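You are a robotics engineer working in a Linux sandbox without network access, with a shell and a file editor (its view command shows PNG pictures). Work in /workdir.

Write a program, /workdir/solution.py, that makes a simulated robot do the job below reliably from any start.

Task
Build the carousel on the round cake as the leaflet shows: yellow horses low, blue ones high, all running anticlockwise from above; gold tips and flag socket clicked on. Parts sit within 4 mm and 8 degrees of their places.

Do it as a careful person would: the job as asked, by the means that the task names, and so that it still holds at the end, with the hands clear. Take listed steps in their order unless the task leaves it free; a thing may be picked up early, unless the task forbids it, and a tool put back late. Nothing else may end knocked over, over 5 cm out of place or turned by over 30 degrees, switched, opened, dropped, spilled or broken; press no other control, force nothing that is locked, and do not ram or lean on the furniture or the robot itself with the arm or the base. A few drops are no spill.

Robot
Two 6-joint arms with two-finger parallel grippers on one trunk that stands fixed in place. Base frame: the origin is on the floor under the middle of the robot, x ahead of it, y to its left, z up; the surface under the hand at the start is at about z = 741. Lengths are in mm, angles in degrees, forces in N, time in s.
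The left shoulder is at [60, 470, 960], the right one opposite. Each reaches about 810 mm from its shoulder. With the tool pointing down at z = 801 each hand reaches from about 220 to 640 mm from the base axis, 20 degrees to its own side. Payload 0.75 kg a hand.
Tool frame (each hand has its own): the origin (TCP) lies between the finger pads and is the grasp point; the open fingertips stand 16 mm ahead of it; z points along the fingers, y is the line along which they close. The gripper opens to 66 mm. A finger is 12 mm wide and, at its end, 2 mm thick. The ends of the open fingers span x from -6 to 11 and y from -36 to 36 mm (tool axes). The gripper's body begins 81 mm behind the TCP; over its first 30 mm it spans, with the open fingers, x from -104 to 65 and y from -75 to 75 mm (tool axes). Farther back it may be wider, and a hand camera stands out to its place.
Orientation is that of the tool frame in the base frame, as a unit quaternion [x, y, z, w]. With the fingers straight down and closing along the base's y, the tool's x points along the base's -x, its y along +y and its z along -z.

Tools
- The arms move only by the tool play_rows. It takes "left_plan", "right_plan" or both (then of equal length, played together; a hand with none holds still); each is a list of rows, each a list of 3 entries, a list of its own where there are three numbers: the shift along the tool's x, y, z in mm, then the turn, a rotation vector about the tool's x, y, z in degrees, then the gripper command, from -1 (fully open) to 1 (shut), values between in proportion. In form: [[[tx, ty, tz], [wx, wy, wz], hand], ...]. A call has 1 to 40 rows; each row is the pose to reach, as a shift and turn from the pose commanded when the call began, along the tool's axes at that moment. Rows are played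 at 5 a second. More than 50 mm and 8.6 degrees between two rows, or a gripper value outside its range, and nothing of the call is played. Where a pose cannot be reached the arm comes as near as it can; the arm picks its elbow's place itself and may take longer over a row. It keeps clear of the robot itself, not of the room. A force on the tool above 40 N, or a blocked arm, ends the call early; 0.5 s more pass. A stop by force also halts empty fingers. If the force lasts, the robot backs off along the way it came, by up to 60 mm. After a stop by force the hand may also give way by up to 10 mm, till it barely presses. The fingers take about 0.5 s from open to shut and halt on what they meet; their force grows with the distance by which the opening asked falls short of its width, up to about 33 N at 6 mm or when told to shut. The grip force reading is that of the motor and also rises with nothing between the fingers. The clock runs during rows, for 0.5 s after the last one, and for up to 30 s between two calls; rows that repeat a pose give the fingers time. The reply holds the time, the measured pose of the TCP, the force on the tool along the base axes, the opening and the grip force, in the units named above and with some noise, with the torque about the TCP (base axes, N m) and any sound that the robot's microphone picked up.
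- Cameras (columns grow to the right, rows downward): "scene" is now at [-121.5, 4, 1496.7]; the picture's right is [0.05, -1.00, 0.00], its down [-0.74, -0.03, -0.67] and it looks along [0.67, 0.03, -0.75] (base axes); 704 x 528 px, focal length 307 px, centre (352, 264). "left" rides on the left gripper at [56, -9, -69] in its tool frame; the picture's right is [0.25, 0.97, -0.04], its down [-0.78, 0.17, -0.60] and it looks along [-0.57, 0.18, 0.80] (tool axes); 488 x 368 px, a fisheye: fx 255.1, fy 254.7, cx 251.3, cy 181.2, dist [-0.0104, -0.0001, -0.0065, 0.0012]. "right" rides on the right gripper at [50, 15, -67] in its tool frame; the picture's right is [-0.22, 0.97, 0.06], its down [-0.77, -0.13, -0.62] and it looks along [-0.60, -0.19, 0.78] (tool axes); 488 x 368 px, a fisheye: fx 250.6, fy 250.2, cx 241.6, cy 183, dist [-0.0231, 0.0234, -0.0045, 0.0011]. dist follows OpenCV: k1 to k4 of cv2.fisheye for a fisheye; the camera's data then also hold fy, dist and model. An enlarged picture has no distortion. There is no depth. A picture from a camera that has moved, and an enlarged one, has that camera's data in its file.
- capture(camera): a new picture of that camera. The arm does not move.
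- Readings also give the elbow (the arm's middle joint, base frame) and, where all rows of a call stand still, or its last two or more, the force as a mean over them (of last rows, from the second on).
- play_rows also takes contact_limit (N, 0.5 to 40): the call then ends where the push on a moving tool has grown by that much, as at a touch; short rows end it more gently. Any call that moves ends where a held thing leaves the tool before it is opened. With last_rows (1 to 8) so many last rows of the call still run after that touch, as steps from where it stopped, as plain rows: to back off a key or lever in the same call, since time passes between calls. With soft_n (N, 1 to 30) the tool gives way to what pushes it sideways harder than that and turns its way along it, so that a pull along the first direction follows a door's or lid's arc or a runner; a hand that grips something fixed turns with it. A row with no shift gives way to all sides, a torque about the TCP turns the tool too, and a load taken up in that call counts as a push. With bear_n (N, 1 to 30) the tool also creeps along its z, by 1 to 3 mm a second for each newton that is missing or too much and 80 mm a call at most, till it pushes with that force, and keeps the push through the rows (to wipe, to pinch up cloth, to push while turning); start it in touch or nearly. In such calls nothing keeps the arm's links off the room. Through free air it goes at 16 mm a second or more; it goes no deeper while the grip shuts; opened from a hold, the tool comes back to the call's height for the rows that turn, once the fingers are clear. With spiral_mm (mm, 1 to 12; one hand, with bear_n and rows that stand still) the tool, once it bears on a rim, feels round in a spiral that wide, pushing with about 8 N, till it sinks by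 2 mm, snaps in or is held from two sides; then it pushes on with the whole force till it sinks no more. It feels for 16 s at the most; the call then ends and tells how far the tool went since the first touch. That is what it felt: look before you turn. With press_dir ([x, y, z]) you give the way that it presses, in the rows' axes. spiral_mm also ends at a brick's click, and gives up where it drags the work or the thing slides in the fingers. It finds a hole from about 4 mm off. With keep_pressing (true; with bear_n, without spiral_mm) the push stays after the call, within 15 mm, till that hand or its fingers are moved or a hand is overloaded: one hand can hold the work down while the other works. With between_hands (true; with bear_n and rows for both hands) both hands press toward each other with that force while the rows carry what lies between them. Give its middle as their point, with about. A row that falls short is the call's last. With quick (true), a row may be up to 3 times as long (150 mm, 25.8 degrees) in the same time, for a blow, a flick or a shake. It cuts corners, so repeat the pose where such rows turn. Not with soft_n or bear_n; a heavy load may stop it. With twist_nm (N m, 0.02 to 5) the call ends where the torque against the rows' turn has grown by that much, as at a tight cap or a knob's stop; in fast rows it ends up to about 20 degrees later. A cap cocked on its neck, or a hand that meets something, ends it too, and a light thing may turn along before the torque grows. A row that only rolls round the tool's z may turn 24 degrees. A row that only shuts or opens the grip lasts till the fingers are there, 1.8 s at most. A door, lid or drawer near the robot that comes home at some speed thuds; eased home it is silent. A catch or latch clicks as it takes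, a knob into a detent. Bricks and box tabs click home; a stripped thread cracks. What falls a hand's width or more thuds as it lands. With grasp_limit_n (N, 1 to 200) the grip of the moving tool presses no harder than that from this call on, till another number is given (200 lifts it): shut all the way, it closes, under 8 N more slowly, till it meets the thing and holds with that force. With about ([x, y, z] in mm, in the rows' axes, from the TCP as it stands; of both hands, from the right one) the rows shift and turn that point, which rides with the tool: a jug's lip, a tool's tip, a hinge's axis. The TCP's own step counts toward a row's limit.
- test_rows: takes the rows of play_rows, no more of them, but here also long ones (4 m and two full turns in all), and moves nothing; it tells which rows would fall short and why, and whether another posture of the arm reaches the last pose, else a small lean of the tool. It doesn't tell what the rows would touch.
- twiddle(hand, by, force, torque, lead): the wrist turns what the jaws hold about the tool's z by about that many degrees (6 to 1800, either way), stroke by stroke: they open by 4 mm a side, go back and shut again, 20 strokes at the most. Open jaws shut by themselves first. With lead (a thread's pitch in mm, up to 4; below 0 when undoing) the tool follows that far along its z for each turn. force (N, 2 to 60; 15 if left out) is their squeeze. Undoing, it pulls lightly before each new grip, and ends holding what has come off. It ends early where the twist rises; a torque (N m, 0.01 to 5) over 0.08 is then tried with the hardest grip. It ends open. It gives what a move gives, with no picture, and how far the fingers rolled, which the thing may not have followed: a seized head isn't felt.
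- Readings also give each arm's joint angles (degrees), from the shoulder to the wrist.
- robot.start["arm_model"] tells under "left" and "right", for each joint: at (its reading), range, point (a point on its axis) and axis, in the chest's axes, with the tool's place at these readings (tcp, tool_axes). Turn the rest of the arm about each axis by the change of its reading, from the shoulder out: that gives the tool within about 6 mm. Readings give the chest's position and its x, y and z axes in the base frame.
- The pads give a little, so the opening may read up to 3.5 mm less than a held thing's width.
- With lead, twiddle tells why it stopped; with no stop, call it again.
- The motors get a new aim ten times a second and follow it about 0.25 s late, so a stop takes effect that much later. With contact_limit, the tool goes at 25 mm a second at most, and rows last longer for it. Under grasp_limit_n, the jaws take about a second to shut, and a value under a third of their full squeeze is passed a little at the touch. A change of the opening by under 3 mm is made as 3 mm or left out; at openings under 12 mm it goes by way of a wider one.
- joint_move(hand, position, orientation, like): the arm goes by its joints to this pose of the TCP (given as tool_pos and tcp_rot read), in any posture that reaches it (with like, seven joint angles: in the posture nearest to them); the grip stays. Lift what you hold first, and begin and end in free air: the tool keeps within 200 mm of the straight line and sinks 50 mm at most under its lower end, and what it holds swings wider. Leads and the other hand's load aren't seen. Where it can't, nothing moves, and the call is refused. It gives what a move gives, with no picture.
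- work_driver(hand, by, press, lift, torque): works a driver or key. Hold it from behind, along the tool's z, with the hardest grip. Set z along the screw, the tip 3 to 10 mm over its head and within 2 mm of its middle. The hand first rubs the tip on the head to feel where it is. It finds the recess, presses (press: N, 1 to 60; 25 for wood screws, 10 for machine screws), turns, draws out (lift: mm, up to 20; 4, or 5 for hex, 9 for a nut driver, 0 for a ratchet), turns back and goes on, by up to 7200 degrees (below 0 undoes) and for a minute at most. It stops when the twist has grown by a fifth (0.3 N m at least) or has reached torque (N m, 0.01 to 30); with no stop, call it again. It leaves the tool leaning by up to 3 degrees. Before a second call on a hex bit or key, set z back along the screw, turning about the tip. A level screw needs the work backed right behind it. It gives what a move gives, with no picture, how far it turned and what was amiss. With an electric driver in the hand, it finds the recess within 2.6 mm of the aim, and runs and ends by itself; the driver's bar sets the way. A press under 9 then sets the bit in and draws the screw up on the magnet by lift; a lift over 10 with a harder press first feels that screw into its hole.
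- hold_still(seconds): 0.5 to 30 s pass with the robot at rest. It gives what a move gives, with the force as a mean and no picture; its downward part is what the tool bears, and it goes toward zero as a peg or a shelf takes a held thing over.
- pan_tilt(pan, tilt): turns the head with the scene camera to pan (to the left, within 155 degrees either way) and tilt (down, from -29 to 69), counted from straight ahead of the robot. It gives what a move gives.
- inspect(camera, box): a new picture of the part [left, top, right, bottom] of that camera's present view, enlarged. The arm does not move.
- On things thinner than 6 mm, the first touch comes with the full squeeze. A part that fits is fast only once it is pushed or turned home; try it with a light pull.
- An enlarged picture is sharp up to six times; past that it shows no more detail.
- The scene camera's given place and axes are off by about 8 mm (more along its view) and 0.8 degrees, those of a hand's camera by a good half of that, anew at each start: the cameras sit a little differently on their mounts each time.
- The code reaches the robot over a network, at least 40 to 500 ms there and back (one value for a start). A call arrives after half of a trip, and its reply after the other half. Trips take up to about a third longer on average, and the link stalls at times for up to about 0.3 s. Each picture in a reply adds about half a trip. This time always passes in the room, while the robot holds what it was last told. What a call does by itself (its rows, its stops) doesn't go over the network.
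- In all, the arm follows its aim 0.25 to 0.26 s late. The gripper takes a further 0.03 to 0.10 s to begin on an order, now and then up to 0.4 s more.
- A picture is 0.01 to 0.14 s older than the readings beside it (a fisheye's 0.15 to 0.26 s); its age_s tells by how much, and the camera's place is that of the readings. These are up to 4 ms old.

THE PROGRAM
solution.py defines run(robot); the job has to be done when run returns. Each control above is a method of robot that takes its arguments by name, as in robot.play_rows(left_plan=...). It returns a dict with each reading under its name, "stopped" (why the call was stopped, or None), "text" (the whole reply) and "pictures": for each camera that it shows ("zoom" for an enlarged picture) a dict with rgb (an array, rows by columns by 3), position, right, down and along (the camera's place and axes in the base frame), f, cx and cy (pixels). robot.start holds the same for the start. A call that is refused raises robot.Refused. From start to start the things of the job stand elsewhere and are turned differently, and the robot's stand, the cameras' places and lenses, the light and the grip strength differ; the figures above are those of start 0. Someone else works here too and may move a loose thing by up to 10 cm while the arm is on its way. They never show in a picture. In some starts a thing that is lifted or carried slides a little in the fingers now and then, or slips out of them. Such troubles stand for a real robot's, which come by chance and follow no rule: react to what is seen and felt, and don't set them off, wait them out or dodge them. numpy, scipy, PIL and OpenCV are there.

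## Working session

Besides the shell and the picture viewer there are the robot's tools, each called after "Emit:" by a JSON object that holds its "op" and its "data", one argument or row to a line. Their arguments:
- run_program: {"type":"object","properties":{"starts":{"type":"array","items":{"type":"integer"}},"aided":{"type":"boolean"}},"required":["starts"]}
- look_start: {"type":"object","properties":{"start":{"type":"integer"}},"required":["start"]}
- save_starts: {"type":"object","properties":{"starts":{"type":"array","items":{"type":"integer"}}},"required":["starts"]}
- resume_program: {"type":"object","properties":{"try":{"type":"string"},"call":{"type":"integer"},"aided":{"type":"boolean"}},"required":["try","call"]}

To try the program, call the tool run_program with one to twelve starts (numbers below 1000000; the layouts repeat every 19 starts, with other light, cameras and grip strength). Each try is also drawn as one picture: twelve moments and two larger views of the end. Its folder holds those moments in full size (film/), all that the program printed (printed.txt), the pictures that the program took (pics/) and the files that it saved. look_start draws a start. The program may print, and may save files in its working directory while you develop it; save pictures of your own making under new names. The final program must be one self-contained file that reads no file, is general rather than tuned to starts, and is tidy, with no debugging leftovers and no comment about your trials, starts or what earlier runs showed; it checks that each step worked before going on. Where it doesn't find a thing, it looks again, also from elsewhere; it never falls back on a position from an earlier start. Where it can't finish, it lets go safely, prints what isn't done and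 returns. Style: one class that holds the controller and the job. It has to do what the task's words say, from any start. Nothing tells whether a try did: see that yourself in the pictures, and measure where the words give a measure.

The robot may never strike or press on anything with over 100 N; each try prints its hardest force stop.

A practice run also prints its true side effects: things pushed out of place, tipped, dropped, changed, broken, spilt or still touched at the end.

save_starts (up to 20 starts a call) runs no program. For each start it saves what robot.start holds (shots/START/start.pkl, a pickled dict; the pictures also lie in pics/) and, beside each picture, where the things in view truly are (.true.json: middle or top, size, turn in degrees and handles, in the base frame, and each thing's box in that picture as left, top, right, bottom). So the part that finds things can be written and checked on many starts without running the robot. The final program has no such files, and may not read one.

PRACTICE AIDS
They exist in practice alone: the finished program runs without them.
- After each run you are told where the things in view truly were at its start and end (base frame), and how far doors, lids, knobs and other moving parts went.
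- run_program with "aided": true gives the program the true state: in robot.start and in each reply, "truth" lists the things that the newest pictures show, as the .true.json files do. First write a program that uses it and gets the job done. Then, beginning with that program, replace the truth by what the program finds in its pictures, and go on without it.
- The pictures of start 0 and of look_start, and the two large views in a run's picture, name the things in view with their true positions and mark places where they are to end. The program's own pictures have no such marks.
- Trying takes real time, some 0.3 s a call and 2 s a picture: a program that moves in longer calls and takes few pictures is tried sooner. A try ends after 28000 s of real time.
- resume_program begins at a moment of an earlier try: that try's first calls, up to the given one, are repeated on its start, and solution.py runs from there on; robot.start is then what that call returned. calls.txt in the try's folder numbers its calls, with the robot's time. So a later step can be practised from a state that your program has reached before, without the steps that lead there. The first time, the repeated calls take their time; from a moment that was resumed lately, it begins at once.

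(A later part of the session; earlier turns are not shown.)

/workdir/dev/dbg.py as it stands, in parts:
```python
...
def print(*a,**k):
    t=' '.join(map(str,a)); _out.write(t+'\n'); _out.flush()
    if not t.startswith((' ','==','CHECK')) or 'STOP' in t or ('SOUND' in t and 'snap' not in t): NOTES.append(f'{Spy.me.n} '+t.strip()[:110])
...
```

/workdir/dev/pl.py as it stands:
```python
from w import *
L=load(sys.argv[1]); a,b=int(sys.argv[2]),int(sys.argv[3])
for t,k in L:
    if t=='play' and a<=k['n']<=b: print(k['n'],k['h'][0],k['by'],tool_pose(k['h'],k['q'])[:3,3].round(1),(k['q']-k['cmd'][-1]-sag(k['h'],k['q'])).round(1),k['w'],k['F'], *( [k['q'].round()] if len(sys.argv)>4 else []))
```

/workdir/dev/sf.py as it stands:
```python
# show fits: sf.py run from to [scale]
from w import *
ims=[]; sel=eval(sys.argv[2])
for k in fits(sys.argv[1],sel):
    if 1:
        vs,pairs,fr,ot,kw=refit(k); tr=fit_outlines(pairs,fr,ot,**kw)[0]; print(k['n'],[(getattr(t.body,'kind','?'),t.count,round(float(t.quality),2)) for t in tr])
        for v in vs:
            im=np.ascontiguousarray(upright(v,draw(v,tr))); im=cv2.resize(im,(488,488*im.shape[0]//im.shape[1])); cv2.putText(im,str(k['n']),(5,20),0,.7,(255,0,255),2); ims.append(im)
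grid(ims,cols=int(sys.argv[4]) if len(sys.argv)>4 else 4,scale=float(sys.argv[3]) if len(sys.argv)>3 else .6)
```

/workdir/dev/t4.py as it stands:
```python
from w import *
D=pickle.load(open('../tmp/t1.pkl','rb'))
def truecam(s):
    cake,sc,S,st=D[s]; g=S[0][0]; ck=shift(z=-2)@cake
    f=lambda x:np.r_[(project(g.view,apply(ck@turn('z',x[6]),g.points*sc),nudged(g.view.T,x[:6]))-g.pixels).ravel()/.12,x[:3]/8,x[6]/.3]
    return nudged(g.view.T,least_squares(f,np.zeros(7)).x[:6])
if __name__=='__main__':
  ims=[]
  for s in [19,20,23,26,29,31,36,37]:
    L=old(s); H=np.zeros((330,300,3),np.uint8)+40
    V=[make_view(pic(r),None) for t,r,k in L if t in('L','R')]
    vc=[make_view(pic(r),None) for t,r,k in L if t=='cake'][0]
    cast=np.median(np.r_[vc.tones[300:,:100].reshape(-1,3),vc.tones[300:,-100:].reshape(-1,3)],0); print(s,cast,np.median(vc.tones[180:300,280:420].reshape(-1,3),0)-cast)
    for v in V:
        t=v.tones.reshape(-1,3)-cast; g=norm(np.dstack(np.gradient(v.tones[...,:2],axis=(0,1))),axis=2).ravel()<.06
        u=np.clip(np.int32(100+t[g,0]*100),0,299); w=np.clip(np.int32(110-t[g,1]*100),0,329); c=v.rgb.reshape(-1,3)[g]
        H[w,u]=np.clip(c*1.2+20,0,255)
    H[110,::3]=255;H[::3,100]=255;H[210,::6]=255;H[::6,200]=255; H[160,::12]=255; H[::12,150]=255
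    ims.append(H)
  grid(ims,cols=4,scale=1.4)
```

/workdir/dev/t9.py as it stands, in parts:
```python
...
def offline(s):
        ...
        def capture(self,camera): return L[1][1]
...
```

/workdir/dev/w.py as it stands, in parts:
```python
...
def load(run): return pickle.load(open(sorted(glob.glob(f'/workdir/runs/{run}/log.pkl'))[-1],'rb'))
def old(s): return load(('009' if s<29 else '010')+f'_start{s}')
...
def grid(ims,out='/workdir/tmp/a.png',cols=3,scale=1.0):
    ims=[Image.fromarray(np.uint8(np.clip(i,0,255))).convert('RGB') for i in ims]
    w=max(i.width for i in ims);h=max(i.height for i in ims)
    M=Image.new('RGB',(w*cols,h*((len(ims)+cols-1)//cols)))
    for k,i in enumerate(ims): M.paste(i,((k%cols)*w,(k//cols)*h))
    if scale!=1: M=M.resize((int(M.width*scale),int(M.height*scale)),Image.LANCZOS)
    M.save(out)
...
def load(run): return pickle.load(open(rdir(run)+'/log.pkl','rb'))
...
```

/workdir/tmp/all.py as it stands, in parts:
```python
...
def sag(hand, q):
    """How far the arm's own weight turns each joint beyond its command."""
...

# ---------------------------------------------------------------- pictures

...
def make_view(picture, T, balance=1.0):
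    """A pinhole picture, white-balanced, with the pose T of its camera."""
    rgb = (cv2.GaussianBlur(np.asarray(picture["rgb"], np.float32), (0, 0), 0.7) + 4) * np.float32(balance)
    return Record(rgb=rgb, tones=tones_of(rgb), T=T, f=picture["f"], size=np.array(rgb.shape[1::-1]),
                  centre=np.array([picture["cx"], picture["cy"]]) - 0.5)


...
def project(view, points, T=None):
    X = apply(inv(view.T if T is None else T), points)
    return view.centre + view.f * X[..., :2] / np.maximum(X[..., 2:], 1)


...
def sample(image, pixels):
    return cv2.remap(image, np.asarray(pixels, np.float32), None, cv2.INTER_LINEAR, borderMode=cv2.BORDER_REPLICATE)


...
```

```bash
cd /workdir; cd dev; cat > q5.py <<'E'
from w import *
L=[k for t,k in load(41) if t=='play']
for k in L:
    if 196<k['n']<228 and k['h']=='left' or 142<k['n']<156: print(k['n'],k['by'][:5],len(k['cmd']),'dc',(k['cmd'][-1]-k['c0']).round(2),'dq',(k['q']-k['q0']).round(2),'res',(k['q']-k['cmd'][-1]-sag(k['h'],k['q'])).round(2))
E
python q5.py
```

```text
143 open_ 4 dc [0. 0. 0. 0. 0. 0.] dq [ 0.    0.    0.09  0.   -0.    0.  ] res [ 0.19 -0.25 -0.47 -0.01 -0.05  0.3 ]
144 glide 3 dc [-12.91  67.4  -32.97 -57.02 -56.37  79.46] dq [-12.91  67.9  -31.88 -56.7  -56.58  78.99] res [ 0.19 -0.79  0.48 -0.06 -0.19 -0.17]
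146 open_ 4 dc [0. 0. 0. 0. 0. 0.] dq [-0.   -0.   -0.    0.02 -0.09  0.02] res [ 0.19 -0.79  0.48 -0.04 -0.29 -0.15]
147 step 6 dc [ 0.33  1.45  2.74 -3.1  -1.82  4.17] dq [ 0.01  1.43  1.82 -3.52 -1.7   4.78] res [-0.13 -0.8  -0.43 -0.45 -0.13  0.46]
148 step 6 dc [-0.1   1.74  0.98 -2.61 -1.25  3.45] dq [-0.    1.49  1.28 -2.8  -1.29  3.61] res [-0.04 -1.06 -0.12 -0.64 -0.15  0.62]
150 step 4 dc [-0.36  0.88 -1.33  0.21 -0.09 -0.33] dq [ 0.    1.05 -0.73  0.7  -0.03 -1.  ] res [ 0.32 -0.9   0.49 -0.14 -0.09 -0.04]
151 step 4 dc [-0.02  0.05  1.   -0.3   0.02  0.57] dq [0.   0.14 0.12 0.29 0.11 0.18] res [ 0.34 -0.81 -0.38  0.44  0.   -0.42]
152 step 4 dc [-0.02 -0.33 -0.43 -0.13 -0.11  0.09] dq [-0.01 -0.01 -0.01 -0.4   0.11  0.31] res [ 0.36 -0.49  0.04  0.17  0.22 -0.19]
153 open_ 4 dc [0. 0. 0. 0. 0. 0.] dq [ 0.01  0.    0.    0.11 -0.02 -0.2 ] res [ 0.37 -0.49  0.05  0.28  0.21 -0.39]
154 step 10 dc [ 0.45 -4.66 -3.21  6.76  3.73 -8.96] dq [ 0.01 -3.5  -2.81  6.6   3.2  -8.8 ] res [-0.07  0.68  0.41  0.11 -0.39 -0.23]
198 glide 17 dc [-48.23  -4.36   3.6   47.31   6.33 -80.78] dq [-48.34  -6.08   2.73  47.     6.25 -80.4 ] res [-0.21 -0.6  -0.79 -0.15 -0.24  0.73]
202 step 4 dc [-0.57  0.58  1.51  2.05 -1.65 -2.12] dq [-0.03  0.36  1.76  1.99 -1.53 -2.3 ] res [ 0.33 -0.81 -0.53 -0.21 -0.12  0.54]
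206 step 4 dc [ 0.4  -0.13 -1.13 -0.58  0.36  0.73] dq [-0.01 -0.   -0.01  0.09  0.19 -0.11] res [-0.08 -0.68  0.59  0.46 -0.28 -0.29]
210 step 4 dc [-0.05 -0.03  0.11 -0.05 -0.05  0.14] dq [ 0.01 -0.01 -0.    0.09 -0.19 -0.12] res [-0.02 -0.65  0.48  0.59 -0.42 -0.55]
214 step 4 dc [-0.11  0.14 -0.05 -0.09  0.15  0.12] dq [-0.01 -0.    0.01 -0.5   0.3   0.61] res [ 0.08 -0.79  0.54  0.18 -0.28 -0.06]
218 step 4 dc [ 0.1   0.16 -0.23  0.43 -0.13 -0.58] dq [-0.03  0.14 -0.26 -0.07  0.04  0.01] res [-0.05 -0.82  0.5  -0.32 -0.12  0.53]
222 step 6 dc [ 0.32  0.59  2.12  0.72 -1.62 -1.11] dq [ 0.04  0.6   1.09  1.08 -1.53 -1.3 ] res [-0.33 -0.81 -0.53  0.05 -0.02  0.34]
226 step 6 dc [ 0.01  0.88  1.28  1.27 -1.93 -1.65] dq [ 0.02  0.93  1.22  1.11 -1.88 -1.5 ] res [-0.33 -0.76 -0.58 -0.12  0.04  0.48]
227 step 6 dc [-0.27  1.    1.04  1.28 -1.68 -1.7 ] dq [-0.01  0.86  1.17  1.41 -1.62 -2.09] res [-0.07 -0.9  -0.44  0.02  0.12  0.09]
```

```bash
cd /workdir/dev; python pl.py 39 345 358 q; sed -n '/== 306/,/end/p' ../runs/027_start39/debug.txt | cut -c1-100; grep -A8 -e '== 514' -e '== 4[89]. yellow'  ../runs/027_start39/debug.txt | grep -v '^  j' | cut -c1-100; grep -h '==' ../runs/027_start39/debug.txt | grep -v tip | awk '{printf "%s %s %s %s %s %s|",$3,$4,$5,$6,$7,$8}'
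```

```text
346 l step [499.6 -93.8 929.9] [-0.1  1.1 -1.  -0.6  0.1  1. ] 15.0 [10.1, -16.9, -5.3] [-59.  51.  55.  59.  32. -70.]
349 l step [499.6 -91.8 930.7] [ 0.3  0.5  0.2 -0.1 -0.3  0. ] 15.0 [-0.9, 2.3, -4.3] [-59.  51.  54.  57.  33. -66.]
352 l step [499.8 -91.8 920.7] [-0.3 -0.7 -0.4 -0.  -0.1  0.2] 15.0 [-0.5, 0.0, 3.2] [-59.  51.  54.  57.  32. -67.]
355 l step [498.7 -92.4 908.9] [ 0.3 -1.  -0.4 -0.3 -0.2  0.7] 15.0 [1.0, -1.4, 3.9] [-59.  52.  55.  60.  31. -70.]
356 l open_to [498.  -92.5 906.9] [ 0.2 -0.8 -0.5 -0.3  0.   0.5] 26.0 [-1.1, 4.5, 3.5] [-59.  52.  55.  60.  32. -70.]
357 l step [498.2 -91.5 911.7] [-0.   0.7  0.4  0.5 -0.1 -0.8] 26.0 [2.2, -3.6, -5.1] [-59.  52.  55.  59.  32. -70.]
== 306 short spacer left cost 4.9 tilt 55 at [517. 141. 757.] cpu 1.1
 took 317 15.0 [-0.2 -0.1 -1.1 -0.2 -1.1  0. ]
  j 321 [ 1.4 -2.4 19.6] [-0.4  0.2] [0.7 0.4 0.9 0.9]
  j 324 [-2.1 -0.7  7.7] [ 2.8 -1.4] [0.5 0.7 1.  0.9]
  j 327 [-0.4 -0.6  0.1] [ 0.5 -0. ] [0.5 0.7 0.9 1. ]
  j 330 [-0.4 -0.1 -2.9] [-0.1  0.2] [0.5 0.7 0.9 1. ]
  j 333 [-0.6 -0.8  4.2] [-0.  -0.9] [0.6 0.7 1.  0.9]
  j 336 [ 0.5 -0.1  1.9] [-0.1  0.9] [0.7 0.7 1.  0.7]
  j 339 [ 0.8  0.4 -0.8] [-0.8 -0.8] [0.5 0.7 1.  1. ]
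  j 342 [0.4 0.1 7.9] [-0.1 -0.2] [0.6 0.7 1.  0.9]
  j 345 [-0.5 -1.5  6.3] [ 1.1 -1.4] [0.6 0.7 1.  0.9]
  j 348 [ 0.6 -1.7  1.8] [-0.3  1.5] [0.6 0.7 1.  0.7]
  j 351 [-0.1  0.3  2.6] [-0.5 -0. ] [0.5 0.7 1.  0.9]
  j 354 [-0.6 -0.4 -7.3] [-0.1  0.1] [0.4 0.7 0.9 1. ]
  SOUND 356 heard: thud
  end 359 [ 0.1 -0.2  0.2 -1.7 -0.5 -0. ] [0.  0.4] ([507.0, -88.0, 808.0], 0, -25.0, [802.0, 815.0]
== 491 yellow horse left cost 2.3 tilt 38 at [515. 286. 757.] cpu 3.8
 took 502 11.3 [-0.2 -0.1 -0.8 -0.7  0.3 -0.4]
  down 508 [335.  48. 733.] 1.0
== 514 yellow horse right cost 2.0 tilt 25 at [336.  48. 733.] cpu 0.6
 took 526 11.7 [-0.6 -0.5 -1.1  0.1  1.1 -0.1]
yellow horse: the right arm found no free way; trying again
column right cost 1.5 tilt 38|pole right cost 2.9 tilt 55|pole left cost 1.7 tilt 44|pole left cost 1.6 tilt 38|pole left cost 1.6 tilt 38|short spacer left cost 4.9 tilt|tall spacer left cost 2.0 tilt|tall spacer left cost 1.8 tilt|short spacer left cost 2.5 tilt|yellow horse left cost 2.3 tilt|yellow horse right cost 2.0 tilt|yellow horse left cost 2.8 tilt|blue horse left cost 2.5 tilt|blue horse left cost 2.1 tilt|canopy right cost 1.6 tilt 38|socket right cost 1.5 tilt 38|flag right cost 1.6 tilt 38|
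```

```bash
cd /workdir/dev; python sf.py 41 "[982,985,988,998]" .55 4; python pl.py 41 983 997
```

```text
982 [('tip', 63, 0.88), ('tip', 66, 0.75), ('pole', 42, 0.98), ('pole', 66, 0.92)]
985 [('tip', 67, 0.85), ('tip', 67, 0.82), ('pole', 7, 0.0), ('pole', 37, 0.99)]
988 [('tip', 65, 0.98), ('tip', 66, 0.93), ('pole', 65, 0.06), ('pole', 75, 0.08)]
998 [('tip', 66, 0.94), ('tip', 66, 0.87), ('pole', 62, 1.0), ('pole', 79, 1.0)]
983 r step [479.2  57.7 957. ] [ 0.2 -1.   0.8  0.1 -0.7 -0.3] 14.6 [-11.3, -14.6, -4.1]
986 r step [482.1  58.3 975.3] [ 0.2  0.9 -0.6  0.1 -0.3 -0. ] 14.6 [14.5, 19.9, 3.1]
991 l glide [ 242.9  471.  1119. ] [ 0.1  0.4  0.6 -0.4 -0.3  0.6] 66.0 [0.2, -1.6, -5.4]
993 r glide [ 241.  -470.8 1120.8] [-0.   0.  -0.3 -0.2 -0.2  0. ] 14.6 [4.1, 0.9, 5.4]
995 l glide [458.9 122.8 964.7] [ 0.5 -0.6 -0.4  0.4  0.4 -0.3] 66.0 [-0.7, 0.8, 3.5]
996 r glide [479.6  55.9 972.9] [-0.  -0.6 -0.2  0.2  0.4 -0.1] 14.6 [-13.4, -16.6, -3.5]
```

View /workdir/tmp/a.png

```text
The path /workdir/tmp/a.png does not exist. Please provide a valid path.
```

```bash
cd /workdir/dev; python sf.py 41 "[985,988]" .55 4 >/dev/null
```

```text
(no output)
```

View /workdir/tmp/a.png

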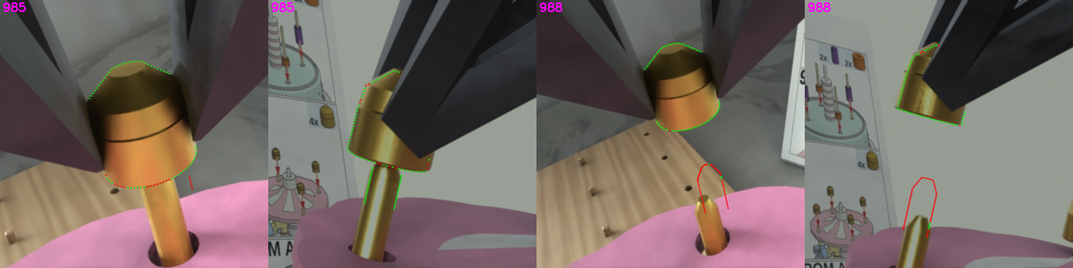

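```bash
cd /workdir/dev; ls ../shots | tr '\n' ' '; ls ../shots/3 ../shots/3/pics; cat t12.py; python - <<'E'
from w import *
L=old(19); print([(t,list(k)) if isinstance(k,dict) and len(k)<6 else t for t,k in L][:60])
E
```

```text
0 1 10 11 12 13 14 15 16 17 18 2 3 4 5 6 7 8 9 ../shots/3:
pics
start.pkl

../shots/3/pics:
000_left.json
000_left.png
000_left.true.json
000_right.json
000_right.png
000_right.true.json
000_scene.json
000_scene.png
000_scene.true.json
from t9 import *
for s in eval(sys.argv[1]):
    c,st=offline(s); t0=time.time(); c.find_boards(); c.list_seats(); c.follow_cake=lambda:0; c.survey('column')
    for a in c.arms: a.q=PARKED; a.T=tool_pose(a.hand,PARKED)
    o=[str({k:c.missing(k) for k in KIT if c.missing(k)})]
    for seat in c.seats:
        t1=time.time()
        try:
            p,r=c.choose(seat); l=c.best_reach(r.arm,r.hold,c.site_of_seat(seat))
            (l.cost+r.cost>9) and o.append('%s%s%d'%(seat.kind[:2],r.arm.hand[0].upper(),r.hold.tilt)+('[STAGE %.0fs]'%(time.time()-t1) if l.cost==np.inf else 'd%d'%l.drop if l.drop else '')+'c%.0f'%min(l.cost+r.cost,99))
        except RuntimeError as e:
            o.append(seat.kind+'[FAIL seat %.0f takes %s]'%(c.costs(seat.kind,[c.site_of_seat(seat)]).min(),[(p.T[:2,3].round().tolist(),round(bearing(p.T[:,0])),float(c.costs(p.kind,[c.site_of_part(p)]).min().round())) for p in c.parts if p.kind==seat.kind and not p.seated])); pickle.dump(({k:v for k,v in c.__dict__.items() if k not in('robot','shoot','follow_cake')},seat),open(f'../tmp/fail{s}.pkl','wb')); p=next((p for p in c.parts if p.kind==seat.kind and not p.seated),None)
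            if p is None: p=c.new_part(seat.kind,seat.T); c.parts.append(p)
        p.T=seat.T; p.seated=True; seat.part=p
    print(s,'%.0fs'%(time.time()-t0),*o,flush=True)Traceback (most recent call last):
  File "<stdin>", line 2, in <module>
ValueError: too many values to unpack (expected 2)
```

```bash
cd /workdir/dev; cat t9.py | head -40; python - <<'E'
from w import *
ims=[np.array(Image.open(f'/workdir/shots/{s}/pics/000_scene.png').convert('RGB'))[110:330,160:560] for s in range(0,19)]
grid(ims[:16],cols=4,scale=.8)
E
```

```text
from t4 import *
def offline(s):
    cake,sc,S,st=D[s]; L=old(s); T=truecam(s)
    class Rb:
        start=L[0][1]
        def capture(self,camera): return L[1][1]
    c=Carousel(Rb()); c.scene_camera=T; c.scale=sc; c.cake=Record(T=shift(z=-2)@cake); c.build_models()
    c.set_balance('scene',Record(view=make_view(pic(L[2][1]),T),cake=c.cake.T))
    c.V={t:make_view(pic(r),T,c.balance['scene']) for t,r,k in L if t in 'LR'}
    c.shoot=lambda arm,p,b: c.V['L' if np.mean(np.reshape(p,(-1,3))[:,1])>0 else 'R']
    return c,st
if __name__=='__main__':
  ims=[]
  for s in eval(sys.argv[1]):
    c,st=offline(s); t0=time.time(); c.find_boards(); c.survey()
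    o=[]
    for k in KIT:
        P=[p for p in c.parts if p.kind==k]; tt=[t for t in st['truth'] if k.split()[-1] in t['name'].split()[-1]]; e=[]
        for p in P:
            m=apply(p.T,(c.skins[k].min(0)+c.skins[k].max(0))/2); d=min([norm(m-t['centre']) for t in tt]) if tt and k!='tip' else 0
            e.append('%d/%d%s'%(getattr(p,'likeness',0)*100,p.quality*100,'!%.0f'%d if d>2.5 else ''))
        o.append(k[:4]+('?' if len(P)<KIT[k] else '')+' '+' '.join(e[-2:] if k=='pole' else e))
    print(s,'%.0fs'%(time.time()-t0),' '.join(o))
    for v in c.V.values(): ims.append(draw(v,[trace_outline(v,p,c.parts,[],False) for p in c.parts+c.boards]))
  if len(ims)<=6: grid(ims,cols=2 if len(ims)<5 else 3,scale=.9)
```

View /workdir/tmp/a.png

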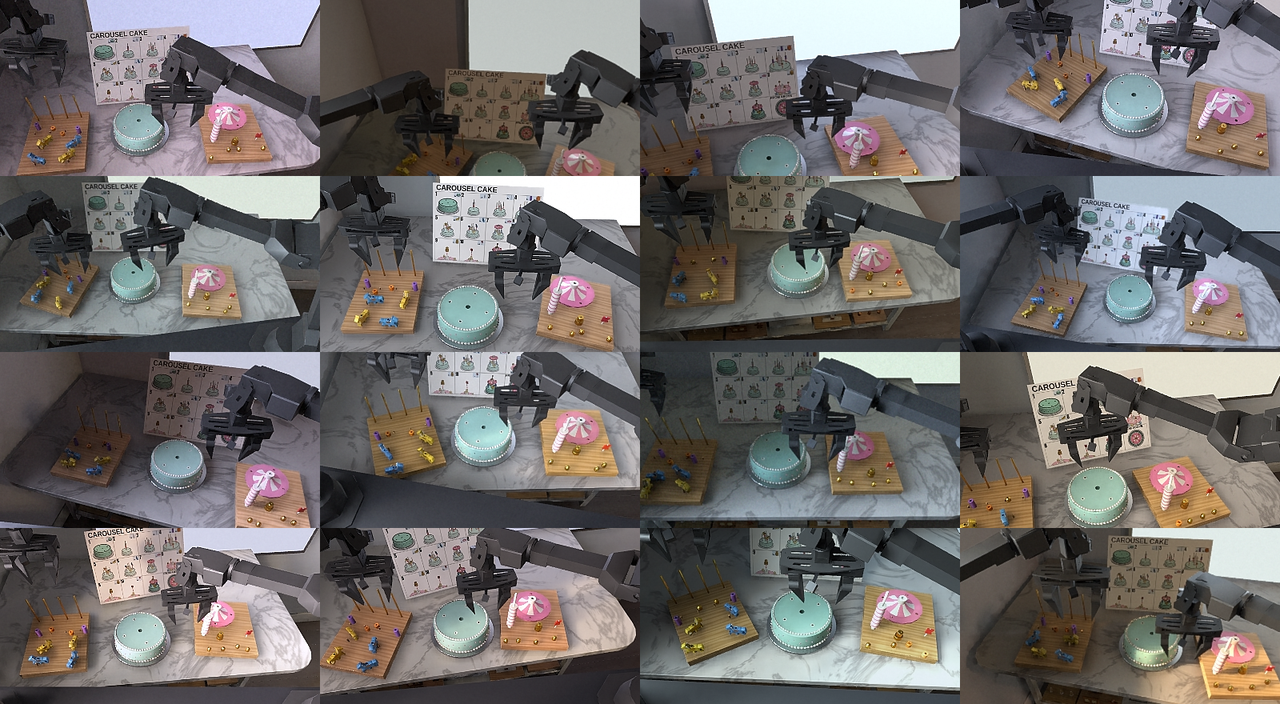

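```bash
cd /workdir/dev; cat > q6.py <<'E'
from t9 import *
ims=[]
for s in range(19,38):
    c,st=offline(s); v=make_view(c.robot.capture('scene')['pictures']['scene'],c.scene_camera,c.balance['scene']); m=c.cake.T[:3,3]
    Y,X=np.meshgrid(np.arange(900,-300,-4.),np.arange(460,-200,-4.)); im=sample(v.rgb,project(v,np.dstack([X+m[0],Y,0*X+c.table]))); im=np.uint8(np.clip(im*190/np.percentile(im,85),0,255))
    for x in (200,300): im[(460-x)//4,::3]=(255,0,0)
    for y in (600,700,800): im[::3,(900-y)//4]=(0,255,255)
    cv2.putText(im,str(s),(2,12),0,.5,(255,255,0)); ims.append(im)
grid(ims,cols=4)
E
python q6.py
```

```text
(no output)
```

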